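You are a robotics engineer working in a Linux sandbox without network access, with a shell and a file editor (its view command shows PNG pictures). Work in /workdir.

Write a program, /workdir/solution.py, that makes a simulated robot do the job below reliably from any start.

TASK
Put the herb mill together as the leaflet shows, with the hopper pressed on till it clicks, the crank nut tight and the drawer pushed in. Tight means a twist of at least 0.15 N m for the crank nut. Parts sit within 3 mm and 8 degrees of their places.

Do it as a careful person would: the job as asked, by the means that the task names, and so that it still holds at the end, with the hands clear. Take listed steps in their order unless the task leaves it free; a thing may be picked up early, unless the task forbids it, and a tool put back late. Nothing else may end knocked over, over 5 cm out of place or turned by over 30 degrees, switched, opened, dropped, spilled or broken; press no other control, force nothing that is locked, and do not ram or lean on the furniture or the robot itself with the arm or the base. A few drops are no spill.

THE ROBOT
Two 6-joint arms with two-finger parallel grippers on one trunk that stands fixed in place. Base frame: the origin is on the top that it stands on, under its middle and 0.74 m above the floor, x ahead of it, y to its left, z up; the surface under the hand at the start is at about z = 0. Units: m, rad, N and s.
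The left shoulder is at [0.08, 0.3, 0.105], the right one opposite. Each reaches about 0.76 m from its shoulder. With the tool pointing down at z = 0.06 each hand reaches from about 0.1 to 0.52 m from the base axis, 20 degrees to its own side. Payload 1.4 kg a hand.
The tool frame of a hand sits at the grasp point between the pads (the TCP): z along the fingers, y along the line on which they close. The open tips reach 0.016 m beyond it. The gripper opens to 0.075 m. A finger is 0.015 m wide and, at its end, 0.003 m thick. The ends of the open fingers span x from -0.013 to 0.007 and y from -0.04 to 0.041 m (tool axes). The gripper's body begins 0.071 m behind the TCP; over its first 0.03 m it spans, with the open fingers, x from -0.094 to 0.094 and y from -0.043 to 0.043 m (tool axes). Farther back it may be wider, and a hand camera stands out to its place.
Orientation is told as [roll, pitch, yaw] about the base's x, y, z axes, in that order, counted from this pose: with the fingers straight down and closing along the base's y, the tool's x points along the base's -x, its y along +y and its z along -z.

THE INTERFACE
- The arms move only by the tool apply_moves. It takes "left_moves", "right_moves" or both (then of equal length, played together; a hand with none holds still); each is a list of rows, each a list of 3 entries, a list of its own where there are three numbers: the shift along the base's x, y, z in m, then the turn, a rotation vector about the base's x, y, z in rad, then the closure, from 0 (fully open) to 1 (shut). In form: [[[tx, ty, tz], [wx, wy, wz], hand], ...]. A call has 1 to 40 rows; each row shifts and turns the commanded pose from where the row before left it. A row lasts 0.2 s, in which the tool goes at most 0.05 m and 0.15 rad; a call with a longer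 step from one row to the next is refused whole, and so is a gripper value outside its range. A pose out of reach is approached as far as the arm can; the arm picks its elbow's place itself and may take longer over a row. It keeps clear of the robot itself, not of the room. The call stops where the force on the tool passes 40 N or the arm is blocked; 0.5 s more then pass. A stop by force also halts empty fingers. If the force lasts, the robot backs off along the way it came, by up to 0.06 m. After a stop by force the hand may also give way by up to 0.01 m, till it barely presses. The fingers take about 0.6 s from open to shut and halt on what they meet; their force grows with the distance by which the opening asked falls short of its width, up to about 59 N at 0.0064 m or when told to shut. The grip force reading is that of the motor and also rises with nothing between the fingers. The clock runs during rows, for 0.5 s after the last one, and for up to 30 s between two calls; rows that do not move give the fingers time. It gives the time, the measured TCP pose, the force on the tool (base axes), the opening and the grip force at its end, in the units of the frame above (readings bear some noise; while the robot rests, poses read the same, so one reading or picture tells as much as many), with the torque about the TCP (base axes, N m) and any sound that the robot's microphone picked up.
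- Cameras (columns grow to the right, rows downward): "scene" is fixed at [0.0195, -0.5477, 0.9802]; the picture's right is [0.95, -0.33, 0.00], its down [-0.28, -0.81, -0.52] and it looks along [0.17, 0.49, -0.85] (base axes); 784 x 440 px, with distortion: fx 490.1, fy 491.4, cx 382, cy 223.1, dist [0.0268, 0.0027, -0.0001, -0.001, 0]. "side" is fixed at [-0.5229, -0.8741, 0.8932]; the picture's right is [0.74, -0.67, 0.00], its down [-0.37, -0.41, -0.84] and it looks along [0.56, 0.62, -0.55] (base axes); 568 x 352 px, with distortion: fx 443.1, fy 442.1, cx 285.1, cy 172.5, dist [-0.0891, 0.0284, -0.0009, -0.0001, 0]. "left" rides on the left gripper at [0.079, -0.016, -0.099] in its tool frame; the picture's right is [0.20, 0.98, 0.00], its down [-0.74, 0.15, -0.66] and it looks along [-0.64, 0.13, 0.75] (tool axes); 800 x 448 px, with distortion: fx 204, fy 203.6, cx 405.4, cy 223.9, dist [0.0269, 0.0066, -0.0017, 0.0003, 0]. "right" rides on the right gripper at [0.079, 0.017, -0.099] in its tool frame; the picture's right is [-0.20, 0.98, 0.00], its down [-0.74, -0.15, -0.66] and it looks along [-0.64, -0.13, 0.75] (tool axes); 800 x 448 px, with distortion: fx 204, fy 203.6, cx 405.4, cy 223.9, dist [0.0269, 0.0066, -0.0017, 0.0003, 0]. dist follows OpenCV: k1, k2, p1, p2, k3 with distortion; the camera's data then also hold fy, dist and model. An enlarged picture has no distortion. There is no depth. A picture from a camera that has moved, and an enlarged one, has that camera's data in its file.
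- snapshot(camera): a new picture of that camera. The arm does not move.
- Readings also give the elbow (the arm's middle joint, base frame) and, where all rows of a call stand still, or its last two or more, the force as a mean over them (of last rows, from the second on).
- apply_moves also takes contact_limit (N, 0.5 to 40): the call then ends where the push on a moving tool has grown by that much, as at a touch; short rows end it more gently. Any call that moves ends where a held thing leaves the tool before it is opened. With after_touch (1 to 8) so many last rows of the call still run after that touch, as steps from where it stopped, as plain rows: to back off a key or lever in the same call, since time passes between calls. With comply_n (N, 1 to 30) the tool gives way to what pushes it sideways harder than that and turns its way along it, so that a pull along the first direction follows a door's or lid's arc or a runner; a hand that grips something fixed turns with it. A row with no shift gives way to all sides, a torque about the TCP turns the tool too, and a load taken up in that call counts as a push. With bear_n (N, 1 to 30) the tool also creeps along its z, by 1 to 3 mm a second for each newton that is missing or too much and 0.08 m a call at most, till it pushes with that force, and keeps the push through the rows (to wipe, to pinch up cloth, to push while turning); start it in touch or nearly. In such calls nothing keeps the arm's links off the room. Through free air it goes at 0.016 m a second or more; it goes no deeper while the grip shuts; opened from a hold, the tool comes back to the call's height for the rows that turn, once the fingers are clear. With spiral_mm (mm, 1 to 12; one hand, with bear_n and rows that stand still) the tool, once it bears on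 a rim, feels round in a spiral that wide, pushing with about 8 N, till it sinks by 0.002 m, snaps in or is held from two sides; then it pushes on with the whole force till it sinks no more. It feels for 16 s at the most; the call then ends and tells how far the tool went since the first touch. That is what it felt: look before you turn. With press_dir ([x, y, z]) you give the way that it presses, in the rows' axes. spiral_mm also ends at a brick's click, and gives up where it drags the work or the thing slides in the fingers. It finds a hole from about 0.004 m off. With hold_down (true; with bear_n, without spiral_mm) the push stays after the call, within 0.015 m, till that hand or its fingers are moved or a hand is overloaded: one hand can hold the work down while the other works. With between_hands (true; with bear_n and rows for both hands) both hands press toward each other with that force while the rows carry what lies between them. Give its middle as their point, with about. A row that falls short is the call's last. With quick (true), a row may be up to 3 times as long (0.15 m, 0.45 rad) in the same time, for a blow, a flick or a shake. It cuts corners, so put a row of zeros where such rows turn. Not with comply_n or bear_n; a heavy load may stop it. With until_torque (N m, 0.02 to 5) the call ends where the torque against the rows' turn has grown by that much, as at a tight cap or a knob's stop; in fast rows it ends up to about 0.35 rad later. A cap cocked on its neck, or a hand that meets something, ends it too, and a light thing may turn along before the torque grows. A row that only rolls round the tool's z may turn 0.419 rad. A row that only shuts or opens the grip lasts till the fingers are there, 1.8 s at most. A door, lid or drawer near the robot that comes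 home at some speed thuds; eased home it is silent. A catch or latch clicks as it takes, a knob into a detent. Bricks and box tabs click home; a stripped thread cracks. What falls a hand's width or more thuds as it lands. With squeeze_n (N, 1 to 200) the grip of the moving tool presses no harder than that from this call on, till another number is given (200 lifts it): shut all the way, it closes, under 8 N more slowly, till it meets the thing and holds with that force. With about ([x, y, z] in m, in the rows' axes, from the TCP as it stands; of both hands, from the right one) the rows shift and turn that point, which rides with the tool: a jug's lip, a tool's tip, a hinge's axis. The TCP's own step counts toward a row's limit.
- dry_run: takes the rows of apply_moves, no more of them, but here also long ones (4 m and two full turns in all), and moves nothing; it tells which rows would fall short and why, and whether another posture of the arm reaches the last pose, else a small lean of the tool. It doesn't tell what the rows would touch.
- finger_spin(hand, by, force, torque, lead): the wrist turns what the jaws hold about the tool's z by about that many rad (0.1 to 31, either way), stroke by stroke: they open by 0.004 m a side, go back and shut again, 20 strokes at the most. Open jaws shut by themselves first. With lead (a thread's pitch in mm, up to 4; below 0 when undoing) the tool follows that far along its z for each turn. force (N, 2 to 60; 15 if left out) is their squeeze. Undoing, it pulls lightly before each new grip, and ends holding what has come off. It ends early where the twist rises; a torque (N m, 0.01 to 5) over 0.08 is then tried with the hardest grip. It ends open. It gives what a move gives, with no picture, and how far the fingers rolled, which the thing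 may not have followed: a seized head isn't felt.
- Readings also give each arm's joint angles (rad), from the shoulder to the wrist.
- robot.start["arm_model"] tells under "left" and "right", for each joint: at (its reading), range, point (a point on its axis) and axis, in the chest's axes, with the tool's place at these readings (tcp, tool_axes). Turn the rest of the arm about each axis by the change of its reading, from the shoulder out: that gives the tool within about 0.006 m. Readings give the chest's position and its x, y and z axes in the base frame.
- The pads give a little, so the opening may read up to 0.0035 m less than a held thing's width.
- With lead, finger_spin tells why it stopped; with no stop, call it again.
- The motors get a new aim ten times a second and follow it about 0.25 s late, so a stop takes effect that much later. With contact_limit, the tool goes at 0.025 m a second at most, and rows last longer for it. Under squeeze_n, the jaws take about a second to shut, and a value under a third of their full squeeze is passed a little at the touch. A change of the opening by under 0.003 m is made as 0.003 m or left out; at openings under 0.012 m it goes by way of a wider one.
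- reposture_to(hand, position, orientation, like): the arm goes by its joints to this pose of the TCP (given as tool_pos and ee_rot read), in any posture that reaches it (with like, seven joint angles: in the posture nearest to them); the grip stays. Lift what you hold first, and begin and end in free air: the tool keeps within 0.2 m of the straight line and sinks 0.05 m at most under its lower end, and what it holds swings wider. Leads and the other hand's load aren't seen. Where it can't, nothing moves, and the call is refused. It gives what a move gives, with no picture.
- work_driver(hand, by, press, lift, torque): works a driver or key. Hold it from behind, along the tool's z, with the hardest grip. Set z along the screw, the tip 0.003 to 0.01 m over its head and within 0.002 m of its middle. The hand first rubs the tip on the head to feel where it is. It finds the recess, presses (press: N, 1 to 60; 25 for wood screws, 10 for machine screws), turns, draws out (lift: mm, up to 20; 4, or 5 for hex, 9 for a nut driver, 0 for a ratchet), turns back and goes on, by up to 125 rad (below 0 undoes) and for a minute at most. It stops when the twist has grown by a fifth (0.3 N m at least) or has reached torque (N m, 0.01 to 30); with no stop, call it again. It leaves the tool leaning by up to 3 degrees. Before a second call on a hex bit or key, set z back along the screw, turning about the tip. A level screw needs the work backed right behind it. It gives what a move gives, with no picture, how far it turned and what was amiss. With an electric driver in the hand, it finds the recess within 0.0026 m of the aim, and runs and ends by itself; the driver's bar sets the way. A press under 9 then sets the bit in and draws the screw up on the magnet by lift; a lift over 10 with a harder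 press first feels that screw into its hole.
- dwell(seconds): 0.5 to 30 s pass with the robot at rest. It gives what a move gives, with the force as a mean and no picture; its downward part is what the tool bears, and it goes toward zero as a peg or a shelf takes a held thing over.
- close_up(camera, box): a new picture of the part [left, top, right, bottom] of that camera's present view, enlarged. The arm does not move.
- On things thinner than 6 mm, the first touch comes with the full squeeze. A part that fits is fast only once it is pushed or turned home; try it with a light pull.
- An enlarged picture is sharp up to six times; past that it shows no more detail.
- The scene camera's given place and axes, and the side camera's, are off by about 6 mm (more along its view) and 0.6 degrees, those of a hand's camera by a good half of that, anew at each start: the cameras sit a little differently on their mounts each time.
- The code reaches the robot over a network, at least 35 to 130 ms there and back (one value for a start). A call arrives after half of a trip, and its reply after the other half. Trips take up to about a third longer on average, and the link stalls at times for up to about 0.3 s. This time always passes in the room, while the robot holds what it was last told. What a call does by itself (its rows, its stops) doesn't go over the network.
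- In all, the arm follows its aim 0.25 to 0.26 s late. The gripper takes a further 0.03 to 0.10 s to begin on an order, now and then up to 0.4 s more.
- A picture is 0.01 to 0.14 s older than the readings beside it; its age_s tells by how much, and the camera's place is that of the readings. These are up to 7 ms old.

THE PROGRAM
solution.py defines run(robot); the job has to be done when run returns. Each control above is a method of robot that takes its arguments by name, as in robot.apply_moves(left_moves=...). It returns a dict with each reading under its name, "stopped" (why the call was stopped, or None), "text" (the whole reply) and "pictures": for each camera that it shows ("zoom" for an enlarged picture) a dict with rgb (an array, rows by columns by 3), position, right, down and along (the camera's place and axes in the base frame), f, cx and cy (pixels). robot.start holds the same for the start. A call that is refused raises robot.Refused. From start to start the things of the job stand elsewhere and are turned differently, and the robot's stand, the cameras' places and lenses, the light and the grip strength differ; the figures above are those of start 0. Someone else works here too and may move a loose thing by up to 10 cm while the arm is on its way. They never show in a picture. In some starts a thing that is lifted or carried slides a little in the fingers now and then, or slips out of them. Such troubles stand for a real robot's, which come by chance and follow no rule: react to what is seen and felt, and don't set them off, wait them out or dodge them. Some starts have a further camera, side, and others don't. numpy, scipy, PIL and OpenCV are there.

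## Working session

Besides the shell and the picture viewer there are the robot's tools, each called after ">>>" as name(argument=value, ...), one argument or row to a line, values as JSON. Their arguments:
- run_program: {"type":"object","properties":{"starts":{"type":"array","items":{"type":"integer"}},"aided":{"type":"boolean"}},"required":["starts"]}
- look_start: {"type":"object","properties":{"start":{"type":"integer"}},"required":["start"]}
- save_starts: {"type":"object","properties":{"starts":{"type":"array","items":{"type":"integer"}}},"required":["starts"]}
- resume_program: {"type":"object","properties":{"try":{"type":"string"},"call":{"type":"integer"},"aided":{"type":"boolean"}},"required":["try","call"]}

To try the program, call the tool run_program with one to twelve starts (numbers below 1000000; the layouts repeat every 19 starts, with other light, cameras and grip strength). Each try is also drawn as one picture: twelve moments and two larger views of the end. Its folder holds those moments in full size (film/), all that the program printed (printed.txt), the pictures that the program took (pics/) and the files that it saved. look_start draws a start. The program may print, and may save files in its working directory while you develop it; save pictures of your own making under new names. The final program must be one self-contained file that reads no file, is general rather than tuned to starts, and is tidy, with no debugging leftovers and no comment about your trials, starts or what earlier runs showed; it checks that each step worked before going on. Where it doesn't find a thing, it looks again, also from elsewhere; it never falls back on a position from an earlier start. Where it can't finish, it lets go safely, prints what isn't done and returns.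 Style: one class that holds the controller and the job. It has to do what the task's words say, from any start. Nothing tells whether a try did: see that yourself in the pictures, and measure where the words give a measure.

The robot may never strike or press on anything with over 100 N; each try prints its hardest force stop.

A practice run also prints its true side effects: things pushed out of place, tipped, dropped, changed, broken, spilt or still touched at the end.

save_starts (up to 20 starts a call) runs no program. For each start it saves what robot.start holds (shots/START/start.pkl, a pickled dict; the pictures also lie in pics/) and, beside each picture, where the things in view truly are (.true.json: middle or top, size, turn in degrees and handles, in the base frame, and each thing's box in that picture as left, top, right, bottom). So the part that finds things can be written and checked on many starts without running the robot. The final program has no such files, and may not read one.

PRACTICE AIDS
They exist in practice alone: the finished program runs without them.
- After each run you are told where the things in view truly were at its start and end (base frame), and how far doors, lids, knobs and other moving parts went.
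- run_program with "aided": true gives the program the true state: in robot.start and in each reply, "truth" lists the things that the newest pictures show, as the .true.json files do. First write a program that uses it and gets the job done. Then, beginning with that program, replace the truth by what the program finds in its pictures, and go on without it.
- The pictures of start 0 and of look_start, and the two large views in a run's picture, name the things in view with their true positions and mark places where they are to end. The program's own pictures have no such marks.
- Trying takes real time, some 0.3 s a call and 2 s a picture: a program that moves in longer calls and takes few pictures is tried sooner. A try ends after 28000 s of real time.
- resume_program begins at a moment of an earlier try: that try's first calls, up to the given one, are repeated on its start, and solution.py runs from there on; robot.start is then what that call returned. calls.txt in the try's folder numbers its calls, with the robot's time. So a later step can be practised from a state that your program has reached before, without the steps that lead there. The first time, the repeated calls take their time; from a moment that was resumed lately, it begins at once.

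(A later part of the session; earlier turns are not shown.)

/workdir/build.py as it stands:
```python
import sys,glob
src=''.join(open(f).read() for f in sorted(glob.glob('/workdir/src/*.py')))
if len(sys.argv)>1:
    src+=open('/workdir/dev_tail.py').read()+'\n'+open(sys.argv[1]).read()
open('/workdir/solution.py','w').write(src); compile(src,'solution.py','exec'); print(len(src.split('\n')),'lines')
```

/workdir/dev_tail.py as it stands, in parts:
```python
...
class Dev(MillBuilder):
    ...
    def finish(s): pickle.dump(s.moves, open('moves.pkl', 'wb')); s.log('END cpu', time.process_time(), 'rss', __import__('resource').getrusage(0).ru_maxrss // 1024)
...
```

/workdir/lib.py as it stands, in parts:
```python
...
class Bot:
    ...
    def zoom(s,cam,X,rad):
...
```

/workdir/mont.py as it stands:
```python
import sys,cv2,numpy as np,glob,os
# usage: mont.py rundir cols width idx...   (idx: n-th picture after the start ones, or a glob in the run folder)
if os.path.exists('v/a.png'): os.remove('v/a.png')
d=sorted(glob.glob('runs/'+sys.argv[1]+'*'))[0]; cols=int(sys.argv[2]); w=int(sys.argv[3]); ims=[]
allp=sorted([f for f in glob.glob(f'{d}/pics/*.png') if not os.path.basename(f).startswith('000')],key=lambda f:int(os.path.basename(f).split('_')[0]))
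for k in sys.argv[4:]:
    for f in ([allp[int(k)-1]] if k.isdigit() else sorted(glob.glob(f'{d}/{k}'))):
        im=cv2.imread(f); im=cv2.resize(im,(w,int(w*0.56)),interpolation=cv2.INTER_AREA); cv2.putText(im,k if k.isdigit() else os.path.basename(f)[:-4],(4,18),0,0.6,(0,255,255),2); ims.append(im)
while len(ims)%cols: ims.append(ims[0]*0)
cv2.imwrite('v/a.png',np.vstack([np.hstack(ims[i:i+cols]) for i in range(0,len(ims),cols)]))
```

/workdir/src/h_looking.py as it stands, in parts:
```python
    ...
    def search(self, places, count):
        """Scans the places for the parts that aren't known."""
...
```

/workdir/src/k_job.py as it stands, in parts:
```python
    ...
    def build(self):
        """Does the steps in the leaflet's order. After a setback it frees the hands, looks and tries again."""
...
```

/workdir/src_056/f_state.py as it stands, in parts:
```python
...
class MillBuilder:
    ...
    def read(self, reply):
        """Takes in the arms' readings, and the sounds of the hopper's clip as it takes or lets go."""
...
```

View /workdir/v/b.png

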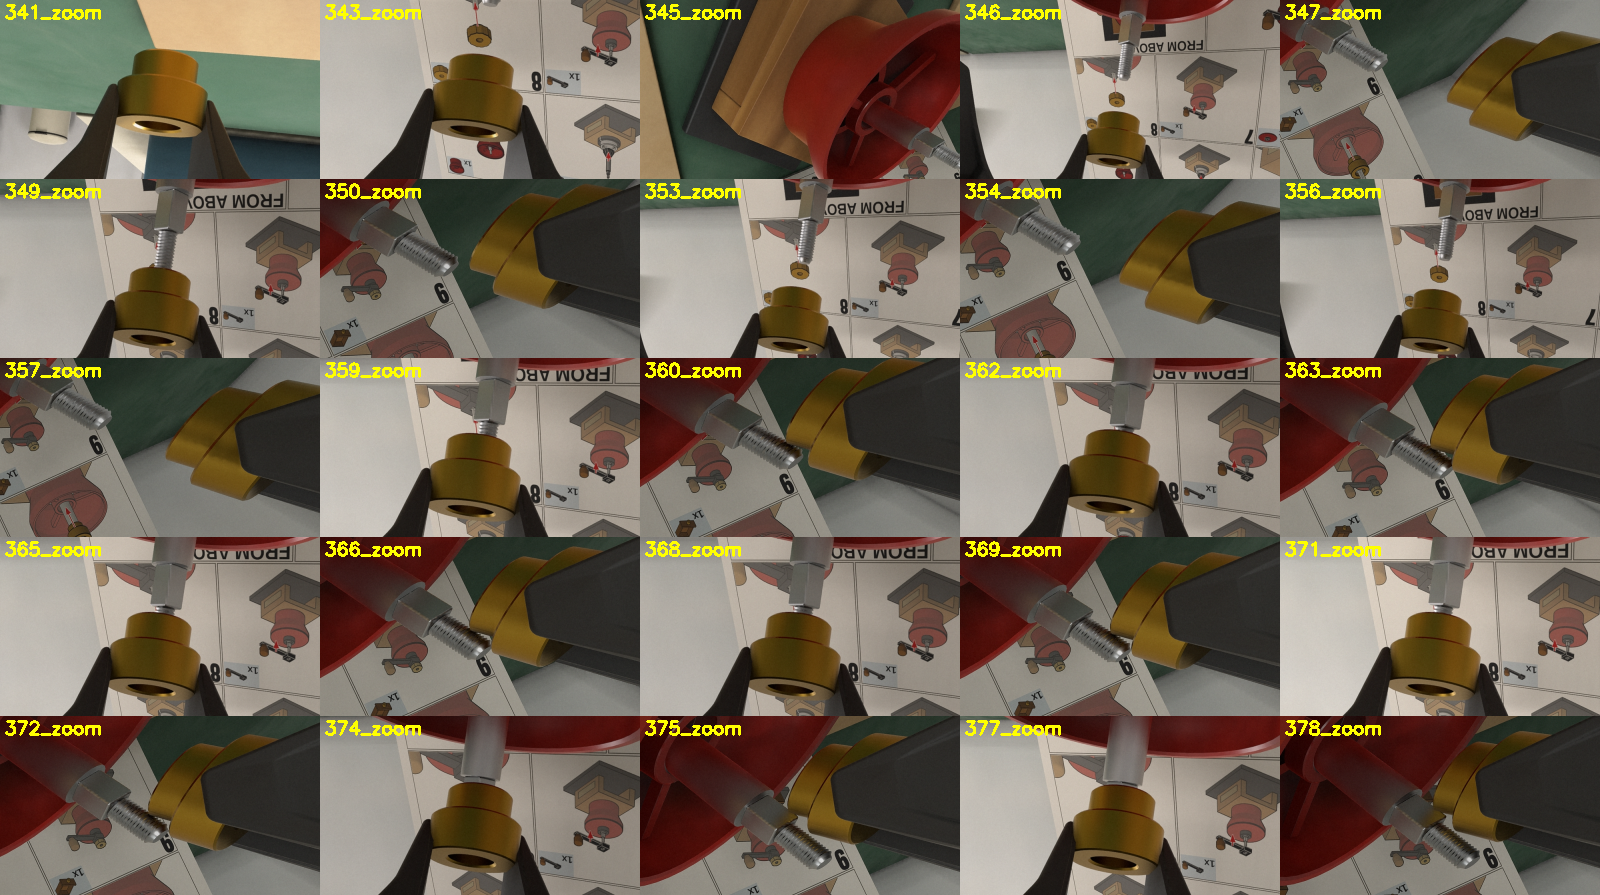

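View /workdir/v/a.png

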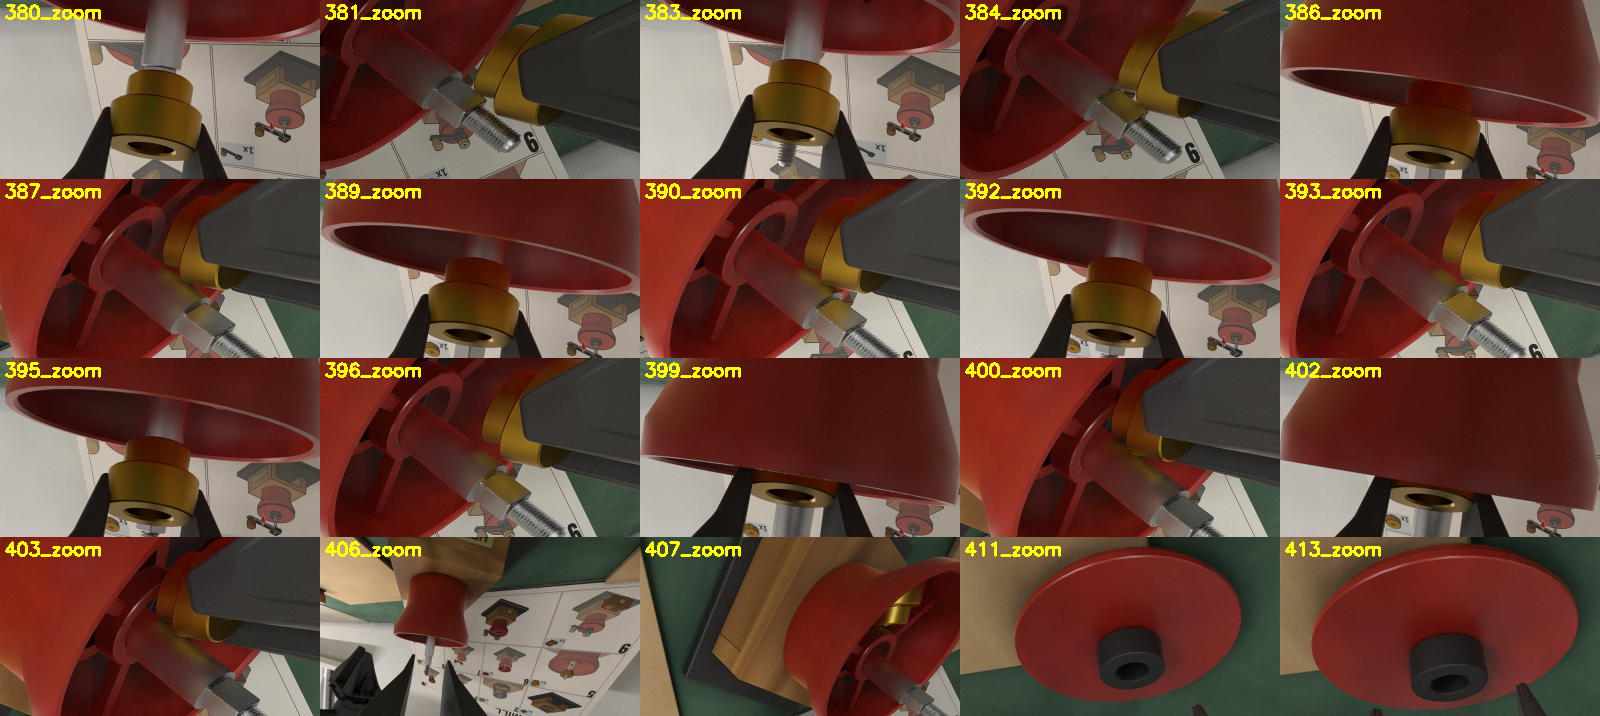

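```bash
cd /workdir; ls exp; cat exp/full.py; sed -n 120,200p dev_tail.py; cat src/c_vision.py
```

```text
drawer.py
e1.py
e2.py
e3.py
e4.py
flip.py
full.py
lean.py
pop.py
r3.py
r5.py
seat.py
def run(robot):
    b = Dev(robot)
    try: b.build()
    finally: b.finish()
def search_all(b):
    b.get_bearings()
    x,y=every(np.arange(-.22,.34,.06),np.arange(-.48,.49,.06)); keep=(x<.17)|(np.abs(y)>.2)
    b.search(moved(b.pose('bench'),np.c_[x,y,0*x][keep]),8)
    for s in SIDES: b.rest(s)
    b.checkpoint('found')
def resume(robot, tag):
    t = robot.start['t']
    if t < 1: return Dev(robot)
    return Dev(robot, sorted(glob.glob(f'/workdir/runs/*_start{START}/ck_{tag}_*.pkl'))[-1])

# ---------------------------------------------------------------- pictures

def make_view(picture, gains=1):
    rgb = np.asarray(picture["rgb"])
    pose = pose_from(picture["position"], np.transpose([picture[key] for key in ("right", "down", "along")]))
    return Record(rgb=rgb, gains=gains, image=np.sqrt((rgb + 4.) * gains).astype(np.float32) * 16, layers={},
                  pose=pose, size=np.array(rgb.shape[1::-1]), centre=np.array([picture["cx"], picture["cy"]]),
                  focal=np.array([picture["f"], picture.get("fy", picture["f"])]), dist=picture.get("dist"))


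def through_lens(view, local):
    """Pixels of points in the camera's frame."""
    depth = np.maximum(local[..., Z], 1e-3)
    x, y = local[..., X] / depth, local[..., Y] / depth
    if view.dist is not None:
        k1, k2, p1, p2, k3 = view.dist
        r2 = x * x + y * y
        capped = np.minimum(r2, 6)
        gain = 1 + capped * (k1 + capped * (k2 + capped * k3)) + 2 * (p1 * y + p2 * x)
        x, y = x * gain + p2 * r2, y * gain + p1 * r2
    return np.stack([x * view.focal[0] + view.centre[0], y * view.focal[1] + view.centre[1]], -1)


def pixels(view, points):
    return through_lens(view, moved(inverse(view.pose), points))


def in_picture(view, uv, margin=3):
    return ((uv > margin) & (uv < view.size - 1 - margin)).all(-1)


def sample(image, uv):
    uv = np.clip(uv, -9, 9999).astype(np.float32)
    return cv2.remap(image, uv[..., 0], uv[..., 1], cv2.INTER_LINEAR, borderMode=cv2.BORDER_REPLICATE)


def balanced(picture, points, colour):
    """A view without the camera's colour cast, judged by points of which most have the given colour."""
    view = make_view(picture)
    uv = pixels(view, points)
    ratios = colour / sample(blurred(view, 2.5), uv[None, in_picture(view, uv)])[0] ** 2
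    return make_view(picture, np.clip(np.median(ratios / ratios[:, 1:2], 0), .7, 1.4))


def blurred(view, sigma):
    if sigma not in view.layers:
        view.layers[sigma] = cv2.GaussianBlur(view.image, (0, 0), sigma)
    return view.layers[sigma]


def likeness(colours, paint):
    """How well colours fit a paint, from 0 to 1."""
    red, green, blue = np.moveaxis(2 * np.log(colours), -1, 0)
    redness, blueness, limits = red - green, red + blue - 2 * green, PAINTS[paint]
    within = np.minimum(np.minimum(redness - limits[..., 0], limits[..., 1] - redness),
                        np.minimum(blueness - limits[..., 2], limits[..., 3] - blueness))
    return np.clip(.5 + within / .08, 0, 1)


def evidence(view, level):
    """Where edges of eight directions and each paint lie near, at 2 ** level pixels to the cell."""
    if ("cells", level) not in view.layers:
        if level == 1:
            image = cv2.resize(blurred(view, .7), None, fx=.5, fy=.5, interpolation=cv2.INTER_AREA)
            gx, gy = (cv2.Sobel(image, -1, *order) / 4 for order in ((1, 0), (0, 1)))
            xx, yy, xy = (gx * gx).sum(2), (gy * gy).sum(2), (gx * gy).sum(2)
            strength = np.clip((np.sqrt(np.hypot(xx - yy, 2 * xy)) - 4) / 14, 0, 1)
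            doubled = np.arctan2(2 * xy, xx - yy)
            cells = [strength * np.clip(np.cos(doubled - i * np.float32(PI / 4)) * 2.5 - 1.3, 0, 1) for i in range(8)]
            cells += [likeness(image, paint) for paint in range(len(PAINTS))]
        else:
            evidence(view, level - 1)
            cells = [np.ascontiguousarray(cv2.dilate(cell, np.ones((2, 2)), anchor=(0, 0))[::2, ::2])
                     for cell in view.layers["cells", level - 1]]
        view.layers["cells", level] = cells
    if ("near", level) not in view.layers:
        view.layers["near", level] = np.array([
            (cv2.blur(cv2.dilate(cell, np.ones((3, 3))), (3, 3)) * 2 + cv2.GaussianBlur(cell, (3, 3), 0)) / 2.6
            for cell in view.layers["cells", level]])
    return view.layers["near", level]


def cast(eye, targets, faces):
    """For the ray through each target, the first face it meets and how near: 1 at the target, 0 for none."""
    a, b, c = (faces - eye).astype(np.float32).swapaxes(0, 1)
    planes = np.cross(b, c), np.cross(c, a), np.cross(a, b)
    volume = (planes[0] * a).sum(1, keepdims=True)
    volume[np.abs(volume) < 1e-13] = np.inf
    u, v, w = ((targets - eye).astype(np.float32) @ (plane / volume).T for plane in planes)
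    nearness = (u + v + w) * (np.minimum(np.minimum(u, v), w) >= 0)
    first = nearness.argmax(1)
    return first, nearness[np.arange(len(first)), first]


def outline(shape, eye):
    """Points and tangents of the shape's edges and of its outline as seen from the eye."""
    points, tangents = [shape.points], [shape.tangents]
    for pose, (r0, z0, r1, z1, count) in shape.cones:
        x, y, z = moved(inverse(pose), eye)
        cosine = (r0 + (r1 - r0) * (z - z0) / (z1 - z0)) / (np.hypot(x, y) + 1e-9)
        for side in (1, -1) if abs(cosine) < .98 else ():
            angle = np.arctan2(y, x) + side * np.arccos(cosine)
            a, b = moved(pose, [(r * np.cos(angle), r * np.sin(angle), h) for r, h in ((r0, z0), (r1, z1))])
            points.append(a + np.outer((np.arange(count) + .5) / count, b - a))
            tangents.append(np.tile(unit(b - a), (count, 1)))
    return np.concatenate(points), np.concatenate(tangents)


def visible_marks(view, shape, pose, cover, most):
    """The shape's edge points that the view should show past the cover, with the paints on their two sides."""
    eye = moved(inverse(pose), view.pose[:3, 3])
    points, tangents = outline(shape, eye)
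    local = moved(inverse(view.pose) @ pose, points)
    keep = in_picture(view, through_lens(view, local)) & (local[:, Z] > .02)
    keep = np.flatnonzero(keep & (np.abs((unit(points - eye) * tangents).sum(1)) < .95))
    count, keep = len(keep), keep[thinned(len(keep), 2 * most)]
    if not count:
        return None
    points, tangents = points[keep], tangents[keep]
    away = norm(points - eye, axis=1)
    faces = np.concatenate([shape.faces, moved(inverse(pose), cover.reshape(-1, 3)).reshape(-1, 3, 3)])
    clear = cast(eye, points, faces)[1] * (1 - .0012 / away) < 1
    if clear.sum() < 12:
        return None
    points, tangents, away = points[clear], tangents[clear], away[clear]
    scale = view.focal[0] / np.median(local[keep, Z])
    aside = max(.0007, 2 / scale)
    across = unit(np.cross(tangents, points - eye)) * aside
    sides = []
    for side in (-1, 1):
        face, nearness = cast(eye, points + side * across, shape.faces)
        sides.append(np.where(nearness > .8, shape.paints[face], ANY))
    return Record(points=points, tangents=tangents, sides=np.array(sides), scale=scale, aside=aside * scale,
                  count=count * clear.mean())


def projected_marks(view, marks, pose):
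    """The marks' pixels and normals, and how far they move along these for a twist of the pose."""
    points = moved(pose, marks.points)
    uv, *stepped = pixels(view, points + np.vstack([np.zeros(3), np.eye(3) * 1e-6])[:, None])
    slopes = (np.stack(stepped, -1) - uv[..., None]) / 1e-6
    along = unit(np.einsum("nij,nj->ni", slopes, marks.tangents @ pose[:3, :3].T))
    normals = along[:, ::-1] * [1, -1]
    pull = np.einsum("ni,nij->nj", normals, slopes)
    return uv, normals, np.c_[pull, np.cross(points - pose[:3, 3], pull)]


def find_edges(view, marks, uv, normals, reach):
    """The offset along each normal to the likeliest edge within about reach pixels, and its quality."""
    step = max(.5, reach / 6)
    offsets = np.arange(-20, 21) * step
    image = blurred(view, .7 if step < 1 else 1.2 if step < 2.5 else 2.5)
    line = uv[:, None] + offsets[:, None] * normals[:, None]
    along = normals[:, None, ::-1] * [-1, 1] * np.clip(1.5 * step, 1.5, 4)
    profile = sum(sample(image, line + k * along) for k in (-1, 0, 1)) / 3
    span = 2 if step < .8 else 1
    contrast = norm(np.roll(profile, -span, 1) - np.roll(profile, span, 1), axis=2)
    strongest = contrast[:, 3:-3].max(1, keepdims=True) + 1e-6
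    quality = contrast ** 2 / (contrast ** 2 + 81) * (.8 + .2 * contrast / strongest)
    quality *= (contrast >= np.roll(contrast, 1, 1)) & (contrast > np.roll(contrast, -1, 1))
    aside = int(np.clip(round(marks.aside / step), 2, 8))
    for side, paints in zip((-1, 1), marks.sides):
        quality *= .35 + .65 * np.roll(likeness(profile, paints[:, None]), -side * aside, 1)
    best = (quality * np.exp(-.5 * (offsets / reach) ** 2))[:, 5:-5].argmax(1) + 5
    rows = np.arange(len(best))
    a, b, c = (contrast[rows, best + k] for k in (-1, 0, 1))
    fraction = np.clip(.5 * (a - c) / np.minimum(a - 2 * b + c, -1e-6), -.5, .5)
    return offsets[best] + step * fraction, quality[rows, best] * in_picture(view, uv)


def rough_poses(view, marks, pose, covariance, rng):
    """The few best poses of a coarse-to-fine random search within the covariance, and their blur in pixels."""
    _, normals, slopes = projected_marks(view, marks, pose)
    root = np.linalg.cholesky(covariance)
    _, widths, axes = np.linalg.svd(slopes @ root / np.sqrt(len(slopes)), full_matrices=False)
    if widths[0] < 2:
        return [pose], 2 * widths[0]
    top = next(level for level in range(1, 7) if np.prod(np.maximum(1, 3 * widths / 2 ** level)) < 2500 or level == 6)
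    few = thinned(len(normals), 70)
    direction = np.round(np.arctan2(normals[few, 1], normals[few, 0]) / PI * 8).astype(int) % 8
    channels = np.vstack([direction, 8 + marks.sides[:, few]])
    to_twist = (root @ axes.T * (widths > .5)).T

    def rate(guesses, level):
        cells = evidence(view, level)
        uv = through_lens(view, moved(inverse(view.pose) @ nudged(pose, guesses @ to_twist), marks.points[few]))
        column, row = (np.clip((uv[..., k] + .5) / 2 ** level, 0, cells.shape[2 - k] - 1).astype(int) for k in (0, 1))
        edge, left, right = (cells[channel, row, column] for channel in channels)
        return ((.2 + edge) * (.3 + left) * (.3 + right)).mean(-1) / 2 - .003 * (guesses ** 2).sum(-1)

    def distinct(guesses, rating, apart, count):
        chosen = []
        for _ in range(count):
            chosen.append(guesses[rating.argmax()])
            rating = np.where(norm((guesses - chosen[-1]) * widths, axis=1) < apart, -np.inf, rating)
            if rating.max() < rate(chosen[0][None], level)[0] * .7:
                break
        return np.array(chosen)

    level = top
    guesses = rng.normal(size=(int(np.clip(3 * np.prod(np.maximum(1, 3 * widths / 2 ** top)), 200, 4000)), 6))
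    guesses *= np.clip(widths / 2 ** top, .3, 1.2) * (widths > .5)
    guesses[0] = 0
    seeds = distinct(guesses, rate(guesses, top), 1.5 * 2 ** top, 10)
    for level in np.repeat(range(top, 0, -1), 2):
        stride = np.minimum(.5, .45 * 2 ** level / (widths + 1e-9)) * (widths > .5)
        steps = rng.normal(size=(len(seeds), 50, 6)) * stride
        steps[:, 0] = 0
        rating = rate(seeds[:, None] + steps, level)
        seeds, rating = seeds + steps[np.arange(len(seeds)), rating.argmax(1)], rating.max(1)
    return nudged(pose, distinct(seeds, rating, 4, 3) @ to_twist), 5


def refine(view, marks, pose, prior, covariance, reaches):
    """Draws the marks onto the picture's edges, held by the prior pose and its covariance."""
    stiffness = np.linalg.inv(covariance)
    for reach in reaches:
        uv, normals, slopes = projected_marks(view, marks, pose)
        errors, quality = find_edges(view, marks, uv, normals, reach)
        weights = quality / (reach ** 2 + (1.5 * errors) ** 2) * min(1, 150 / len(errors))
        information = slopes.T @ (slopes * weights[:, None])
        pull = slopes.T @ (weights * errors) + stiffness @ twist_between(pose, prior)
        pose = nudged(pose, np.linalg.solve(information + stiffness, pull))
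    twist = twist_between(prior, pose)
    return Record(pose=pose, information=information, marks=marks, surprise=twist @ stiffness @ twist,
                  score=np.mean(quality * np.exp(-.5 * (errors / reaches[-1]) ** 2)))


def match(view, shape, pose, covariance, cover, rng):
    """The best fit of a shape near a pose, or None where the view doesn't show it.

    The fit's covariance is the given one, widened by what the model's own errors allow.
    """
    marks = visible_marks(view, shape, pose, cover, 160)
    if marks is None:
        return None
    points = moved(pose, marks.points)
    middle = points.mean(0)
    ray, vague = middle - view.pose[:3, 3], .00012 + .2 / marks.scale
    share = vague / np.sqrt(points.var(0).sum())
    carry = lever(pose[:3, 3] - middle)
    covariance = covariance + carry @ block_diag(np.eye(3) * vague ** 2 + np.outer(ray, ray) * share ** 2,
                                                 np.eye(3) * share ** 2) @ carry.T
    fine = max(1, .00022 * marks.scale)
    starts, blur = rough_poses(view, marks, pose, covariance, rng)
    reaches = np.geomspace(max(blur, 2 * fine), 1.3 * fine, 4)
    fit = max((refine(view, marks, start, pose, covariance, reaches) for start in starts), key=merit)
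    marks = visible_marks(view, shape, fit.pose, cover, 260)
    if marks is None:
        return None
    fit = refine(view, marks, fit.pose, pose, covariance, fine * np.array([2.5, 1.8, 1.3, 1, 1]))
    fit.covariance = covariance
    return fit


def merit(fit):
    return -1 if fit is None else fit.score - .003 * fit.surprise


def support(fit):
    """How much of the picture's edges a fit explains, less those that it claims in vain."""
    return -np.inf if fit is None else (merit(fit) - .2) * fit.marks.count


def heading_support(view, key, poses, cover):
    """How well the edges of a key, such as a lug or a square shank, show at each of the poses."""
    ratings = np.zeros(len(poses))
    for i, pose in enumerate(poses):
        if marks := visible_marks(view, key, pose, cover, 100):
            reach = max(1.5, .0004 * marks.scale)
            errors, quality = find_edges(view, marks, *projected_marks(view, marks, pose)[:2], reach)
            ratings[i] = (np.mean(quality * np.exp(-.5 * (errors / reach) ** 2)) - .2) * marks.count
    return ratings
```

```bash
cd /workdir; python3 - <<'E'
import glob,cv2,numpy as np,os
fs=sorted(glob.glob('runs/057_start183/pics/*zoom.png'),key=lambda f:int(os.path.basename(f).split('_')[0]))
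out=[]
for f in fs:
    im=cv2.imread(f); h=cv2.cvtColor(im,cv2.COLOR_BGR2HSV)
    red=(((h[...,0]<6)|(h[...,0]>174))&(h[...,1]>130)).mean(); gold=((h[...,0]>15)&(h[...,0]<26)&(h[...,1]>190)).mean()
    if red>.1 and gold>.004: out.append(os.path.basename(f)[:-9])
print(out)
E
```

```text
['243', '253', '257', '263', '266', '269', '278', '281', '290', '353', '356', '359', '362', '365', '368', '370', '371', '373', '374', '376', '377', '379', '380', '382', '383', '385', '388', '392', '395', '398', '401', '404', '407', '410', '441', '442', '445', '448', '457', '460', '580', '598', '601', '605', '606', '808', '810', '859', '861', '863', '870', '872', '876', '878', '880', '894', '896', '901', '903', '905', '916', '918']
```

```bash
cd /workdir; python3 mont.py 057_start183 4 400 $(for n in 376 377 382 383 385 388 392 395; do echo pics/${n}_zoom.png; done); cat > exp/tobush.py <<'E'
class Done(Exception): pass
class Short(Dev):
    def fit(s, name):
        if name == 'lid': raise Done
        return super().fit(name)
def run(robot):
    b = Short(robot)
    try: b.build()
    except Done: pass
    finally: b.finish()
E
python3 build.py exp/tobush.py
```

```text
2448 lines
```

View /workdir/v/a.png

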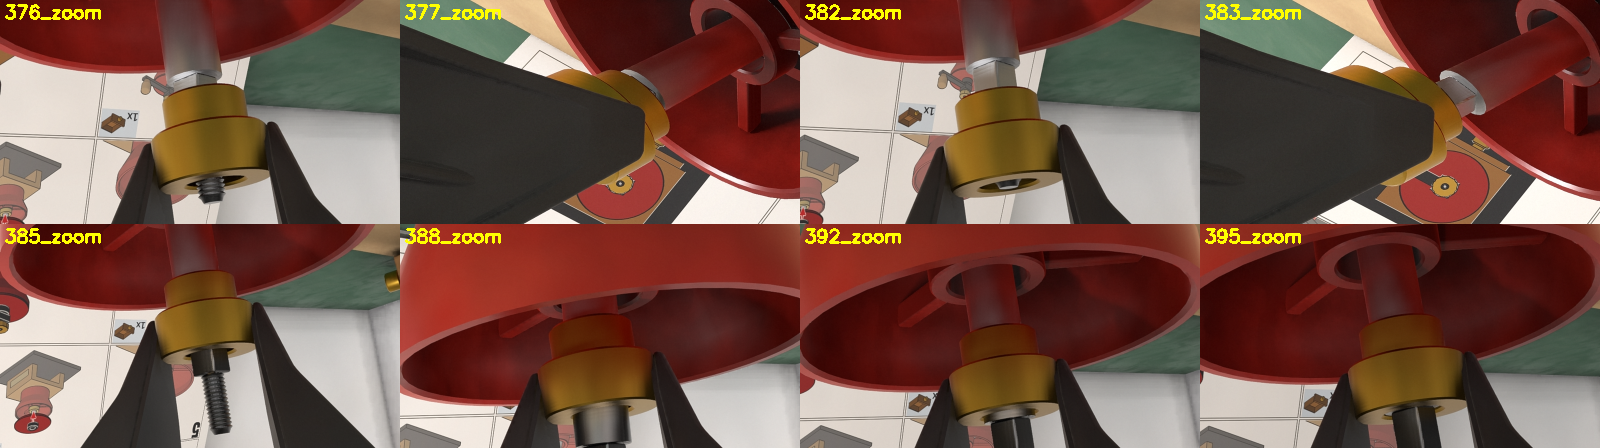

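>>> run_program(
  starts=[189],
)

```text
start 189: the program ran to its end; ended at 414 s after 334 calls; force stops 0; side effects: none; picture: runs/058_start189/film.png
truly, at the start (base frame, m): mill base middle [0.371, 0.096, 0.035], turned 103.0 degrees; ring burr middle [0.308, 0.259, 0.02], turned 102.0 degrees; burr spindle middle [0.313, -0.03, 0.056], turned -159.0 degrees; bearing bush middle [0.202, -0.289, 0.018], turned -115.0 degrees; hopper lid middle [0.19, -0.08, 0.016], turned 12.0 degrees; mill crank middle [0.413, -0.372, 0.025], turned 84.0 degrees; mill drawer middle [0.21, 0.392, 0.027], turned -39.0 degrees; mill hopper middle [0.439, 0.485, 0.038], turned -22.0 degrees; crank nut middle [0.251, -0.264, 0.015], turned -79.0 degrees; parts board middle [0.33, 0.363, 0.009], turned -89.0 degrees; parts board middle [0.344, -0.217, 0.004], turned -89.0 degrees; leaflet middle [0.598, 0.079, 0.133], turned -89.0 degrees; washing tub middle [0.296, -0.685, 0.03], turned -90.0 degrees; tea towel middle [0.279, -0.704, 0.028], its own corners [[0.287, -0.605, 0.009], [0.387, -0.648, 0.005], [0.343, -0.704, 0.035], [0.163, -0.696, 0.005]], 17% lying open
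truly, at the end (base frame, m): mill base middle [0.323, 0.112, 0.035], turned 102.0 degrees; ring burr middle [0.311, 0.11, 0.07], turned 103.0 degrees; burr spindle middle [0.311, 0.109, 0.106], turned -133.0 degrees; bearing bush middle [0.311, 0.109, 0.106], turned -124.0 degrees; hopper lid middle [0.19, -0.08, 0.016], turned 12.0 degrees; mill crank middle [0.413, -0.372, 0.025], turned 84.0 degrees; mill drawer middle [0.21, 0.392, 0.027], turned -39.0 degrees; mill hopper middle [0.311, 0.109, 0.088], turned -87.0 degrees; crank nut middle [0.251, -0.264, 0.015], turned -79.0 degrees; parts board middle [0.33, 0.363, 0.009], turned -89.0 degrees; parts board middle [0.344, -0.217, 0.004], turned -89.0 degrees; leaflet middle [0.598, 0.079, 0.133], turned -89.0 degrees
Trying to set up the base: the base isn't where it was.
```

```bash
cd /workdir; cat > t_cross.py <<'E'
import glob,re,collections,sys
import numpy as np
GATE=dict(ring=11.5,spindle=33,hopper=104,bush=65,lid=49.7,crank=25.5,nut=13.5,drawer=87.3)
S=collections.defaultdict(list); A=collections.defaultdict(list)
def mer(l):
    m=re.search(r'match (\w+) (\w+) (None|score ([\d.-]+) sur (\d+) n (\d+))',l)
    return m[1],m[2],(-1 if m[3]=='None' else float(m[4])-.003*float(m[5])),(0 if m[3]=='None' else int(m[6]))
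for f in sorted(glob.glob('runs/04[789]*/log.txt')+glob.glob('runs/05*/log.txt')):
    L=open(f).read().split('\n'); side=None; cur={}; seq=[]; tag=f[5:17].replace('start','')
    def flush():
        global seq
        if seq: S[seq[0][0]].append((tag,seq))
        seq=[]
    for i,l in enumerate(L):
        if ' HELD ' in l or ' PLAN ' in l:
            m=re.search(r"PLAN.*\('(left|right)'",l)
            if m: side=m[1]; flush()
        if ' match ' in l:
            e,n,m,c=mer(l); cur[e,n]=max(m,cur.get((e,n),-1))
        elif ' WATCH ' in l:
            n=l.split()[3]; h=float(re.search(r'-> ([\d.-]+)',l)[1]); o='left' if side=='right' else 'right'
            g=[k[1] for k in cur if k[1] not in (n,)]
            g='spindle' if n in('hopper','bush','lid','crank','nut') else 'base'
            seq.append((n,int(l.split()[0]),h,*[round(cur.get(k,-2),2) for k in ((side,g),(side,n),(o,g),(o,n))])); cur={}
        elif ' drive ' in l or ' fingers ' in l: cur={}
        if ' END fit' in l:
            n=l.split()[4]; j=i-1; d={}
            while ' match ' in L[j] or 'REPLY' in L[j]:
                if ' match ' in L[j]:
                    e,k,m,c=mer(L[j])
                    if k==n: d[e==side]=max(m,d.get(e==side,-1))
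                j-=1
            A[n].append((round(max(d.values(),default=-2),2),tag,int(l.split()[0]),{k:round(v,2) for k,v in d.items()}))
    flush()
for n,v in S.items():
    print('==',n,len(v))
    for tag,seq in v:
        pre=[]
        for s in seq:
            if s[2]<GATE[n]-2: break
            pre.append(s)
        cross=[min(s[5:7]) for s in pre]; own=[min(s[3:5]) for s in pre]
        if not pre or max(cross)<.33 or cross[-1]<.25: print(' ',tag,len(seq),[s[1:] for s in pre][:1],[s[1:] for s in pre][-1:])
for n,v in A.items():
    v.sort(key=lambda a:a[0]); print('AFTER',n,len(v),sum(a[0]<.25 for a in v),v[:5])
E
python3 t_cross.py | cut -c1-330
```

```text
== ring 78
  047_92/ 8 [(276, 29.9, 0.43, 0.75, 0.12, 0.45)] [(293, 12.3, 0.44, 0.75, 0.09, 0.46)]
== spindle 79
  047_90/ 16 [(163, 51.8, 0.54, 0.54, 0.8, 0.39)] [(166, 33.6, 0.54, 0.51, -1, 0.4)]
  047_91/ 8 [(127, 50.1, 0.41, 0.55, 0.47, 0.44)] [(130, 34.9, 0.41, 0.57, -1, 0.5)]
  047_92/ 11 [(321, 57.8, 0.51, 0.54, 0.13, 0.41)] [(324, 35.0, 0.5, 0.54, 0.14, 0.42)]
  056_176 11 [(156, 51.1, 0.46, 0.59, 0.49, 0.38)] [(159, 32.7, 0.44, 0.54, -1, 0.61)]
== hopper 77
== bush 81
== lid 77
  054_152 18 [(344, 69.7, 0.83, 0.52, 0.62, 0.32)] [(350, 51.2, 0.66, 0.52, 0.79, 0.3)]
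  056_177 11 [(332, 68.5, 0.82, 0.49, 0.61, 0.3)] [(335, 50.9, 0.84, 0.49, 0.78, 0.32)]
== crank 75
  049_115 19 [(374, 39.3, -1, 0.56, 0.68, 0.29)] [(386, 31.9, -1, 0.55, 0.68, 0.19)]
== nut 71
== drawer 72
  047_78/ 6 [(699, 100.8, 0.47, 0.63, 0.62, -1)] [(708, 89.2, 0.47, 0.63, 0.62, -1)]
  047_86/ 8 [(651, 103.1, 0.55, 0.43, 0.64, -1)] [(666, 85.3, 0.54, 0.46, -1, -1)]
  048_104 7 [(764, 101.4, 0.48, 0.69, 0.6, 0.45)] [(776, 89.8, 0.54, 0.68, -1, -1)]
  048_99/ 5 [(639, 99.4, 0.38, 0.49, 0.43, 0.72)] [(645, 92.4, 0.55, 0.56, 0.4, -1)]
  049_109 8 [(775, 101.5, 0.58, 0.74, 0.76, -1)] [(790, 87.6, 0.52, 0.73, 0.68, -1)]
  049_112 4 [(771, 102.6, 0.53, 0.68, 0.69, 0.64)] [(774, 93.2, 0.48, 0.65, 0.7, -1)]
  049_113 7 [(916, 101.4, 0.42, 0.54, 0.78, -1)] [(928, 88.9, 0.3, 0.53, 0.78, -1)]
  049_116 6 [(651, 101.0, 0.54, 0.69, 0.75, -1)] [(660, 85.8, 0.51, 0.65, 0.69, -1)]
  050_123 4 [(766, 105.1, 0.5, 0.64, 0.53, -1)] [(769, 93.0, 0.53, 0.64, -1, -1)]
  050_124 4 [(685, 100.3, 0.48, 0.49, 0.66, -1)] [(688, 93.1, 0.49, 0.49, -1, -1)]
  050_128 5 [(756, 99.3, 0.5, 0.7, 0.64, -1)] [(762, 94.7, 0.47, 0.68, 0.62, -1)]
  050_129 7 [(899, 101.8, 0.7, 0.6, 0.79, -1)] [(911, 86.4, 0.6, 0.57, 0.81, -1)]
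  052_140 7 [(713, 101.0, 0.46, 0.66, 0.53, 0.13)] [(726, 91.4, 0.49, 0.64, 0.41, -1)]
  052_142 7 [(689, 100.1, 0.46, 0.64, 0.5, -1)] [(701, 92.7, 0.52, 0.62, -1, -1)]
  052_143 8 [(696, 101.1, 0.52, 0.56, 0.69, 0.57)] [(711, 85.7, 0.6, 0.53, 0.75, -1)]
  054_147 5 [(745, 102.7, 0.53, 0.74, 0.8, -1)] [(751, 94.0, 0.53, 0.75, 0.84, -1)]
  054_156 5 [(678, 100.0, 0.4, 0.58, 0.42, 0.51)] [(684, 88.8, 0.46, 0.57, 0.42, -1)]
  056_173 7 [(777, 102.6, 0.63, 0.72, 0.79, 0.4)] [(789, 86.2, 0.53, 0.68, 0.75, -1)]
  056_179 5 [(807, 100.5, 0.53, 0.51, 0.4, -1)] [(813, 92.4, 0.46, 0.54, 0.27, -1)]
  056_180 6 [(670, 102.5, 0.48, 0.59, 0.53, -1)] [(679, 93.8, 0.54, 0.58, -1, -1)]
AFTER ring 78 0 [(0.63, '049_113', 127, {False: 0.63, True: 0.59}), (0.64, '054_151', 131, {False: 0.64, True: 0.63}), (0.65, '047_90/', 117, {False: 0.63, True: 0.65}), (0.66, '048_100', 111, {False: 0.66, True: 0.61}), (0.66, '056_179', 116, {False: 0.65, True: 0.66})]
AFTER spindle 78 0 [(0.48, '056_178', 159, {True: 0.48, False: 0.4}), (0.49, '052_140', 172, {True: 0.4, False: 0.49}), (0.53, '054_153', 152, {False: 0.53, True: 0.53}), (0.54, '047_92/', 355, {False: 0.52, True: 0.54}), (0.55, '047_77/', 195, {False: 0.55, True: 0.49})]
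AFTER hopper 76 0 [(0.4, '049_113', 229, {False: 0.4, True: 0.38}), (0.45, '049_119', 229, {False: 0.45, True: 0.37}), (0.45, '050_126', 218, {False: 0.45, True: 0.38}), (0.45, '050_127', 215, {True: 0.45}), (0.46, '054_150', 234, {False: 0.46, True: 0.37})]
AFTER bush 75 1 [(0.23, '047_78/', 328, {True: -1, False: 0.23}), (0.26, '048_99/', 298, {True: 0.24, False: 0.26}), (0.26, '049_114', 363, {True: 0.26, False: 0.22}), (0.27, '049_110', 286, {False: 0.24, True: 0.27}), (0.3, '048_92/', 310, {True: 0.25, False: 0.3})]
AFTER lid 74 0 [(0.42, '049_112', 373, {False: 0.42, True: 0.39}), (0.42, '052_133', 534, {True: 0.42, False: 0.39}), (0.43, '047_78/', 382, {False: 0.43, True: 0.38}), (0.43, '048_107', 418, {True: 0.43, False: 0.42}), (0.44, '056_180', 363, {True: 0.44, False: 0.37})]
AFTER crank 72 0 [(0.49, '052_133', 592, {False: 0.49, True: 0.49}), (0.5, '047_90/', 482, {False: 0.5, True: 0.42}), (0.5, '049_113', 669, {True: 0.49, False: 0.5}), (0.52, '047_77/', 479, {True: 0.52, False: 0.51}), (0.56, '049_114', 486, {False: 0.56, True: 0.43})]
AFTER nut 71 0 [(0.46, '049_113', 706, {False: 0.46, True: 0.4}), (0.48, '047_79/', 447, {False: 0.44, True: 0.48}), (0.48, '052_137', 448, {True: 0.48, False: 0.43}), (0.49, '048_92/', 460, {True: 0.49, False: 0.43}), (0.52, '056_170', 516, {False: 0.52, True: 0.47})]
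AFTER drawer 71 0 [(0.42, '054_153', 702, {True: 0.41, False: 0.42}), (0.45, '056_175', 704, {True: 0.45, False: -1}), (0.48, '047_86/', 676, {False: -1, True: 0.48}), (0.49, '054_156', 694, {True: 0.49, False: -1}), (0.49, '056_177', 682, {True: 0.49, False: 0.4})]
```

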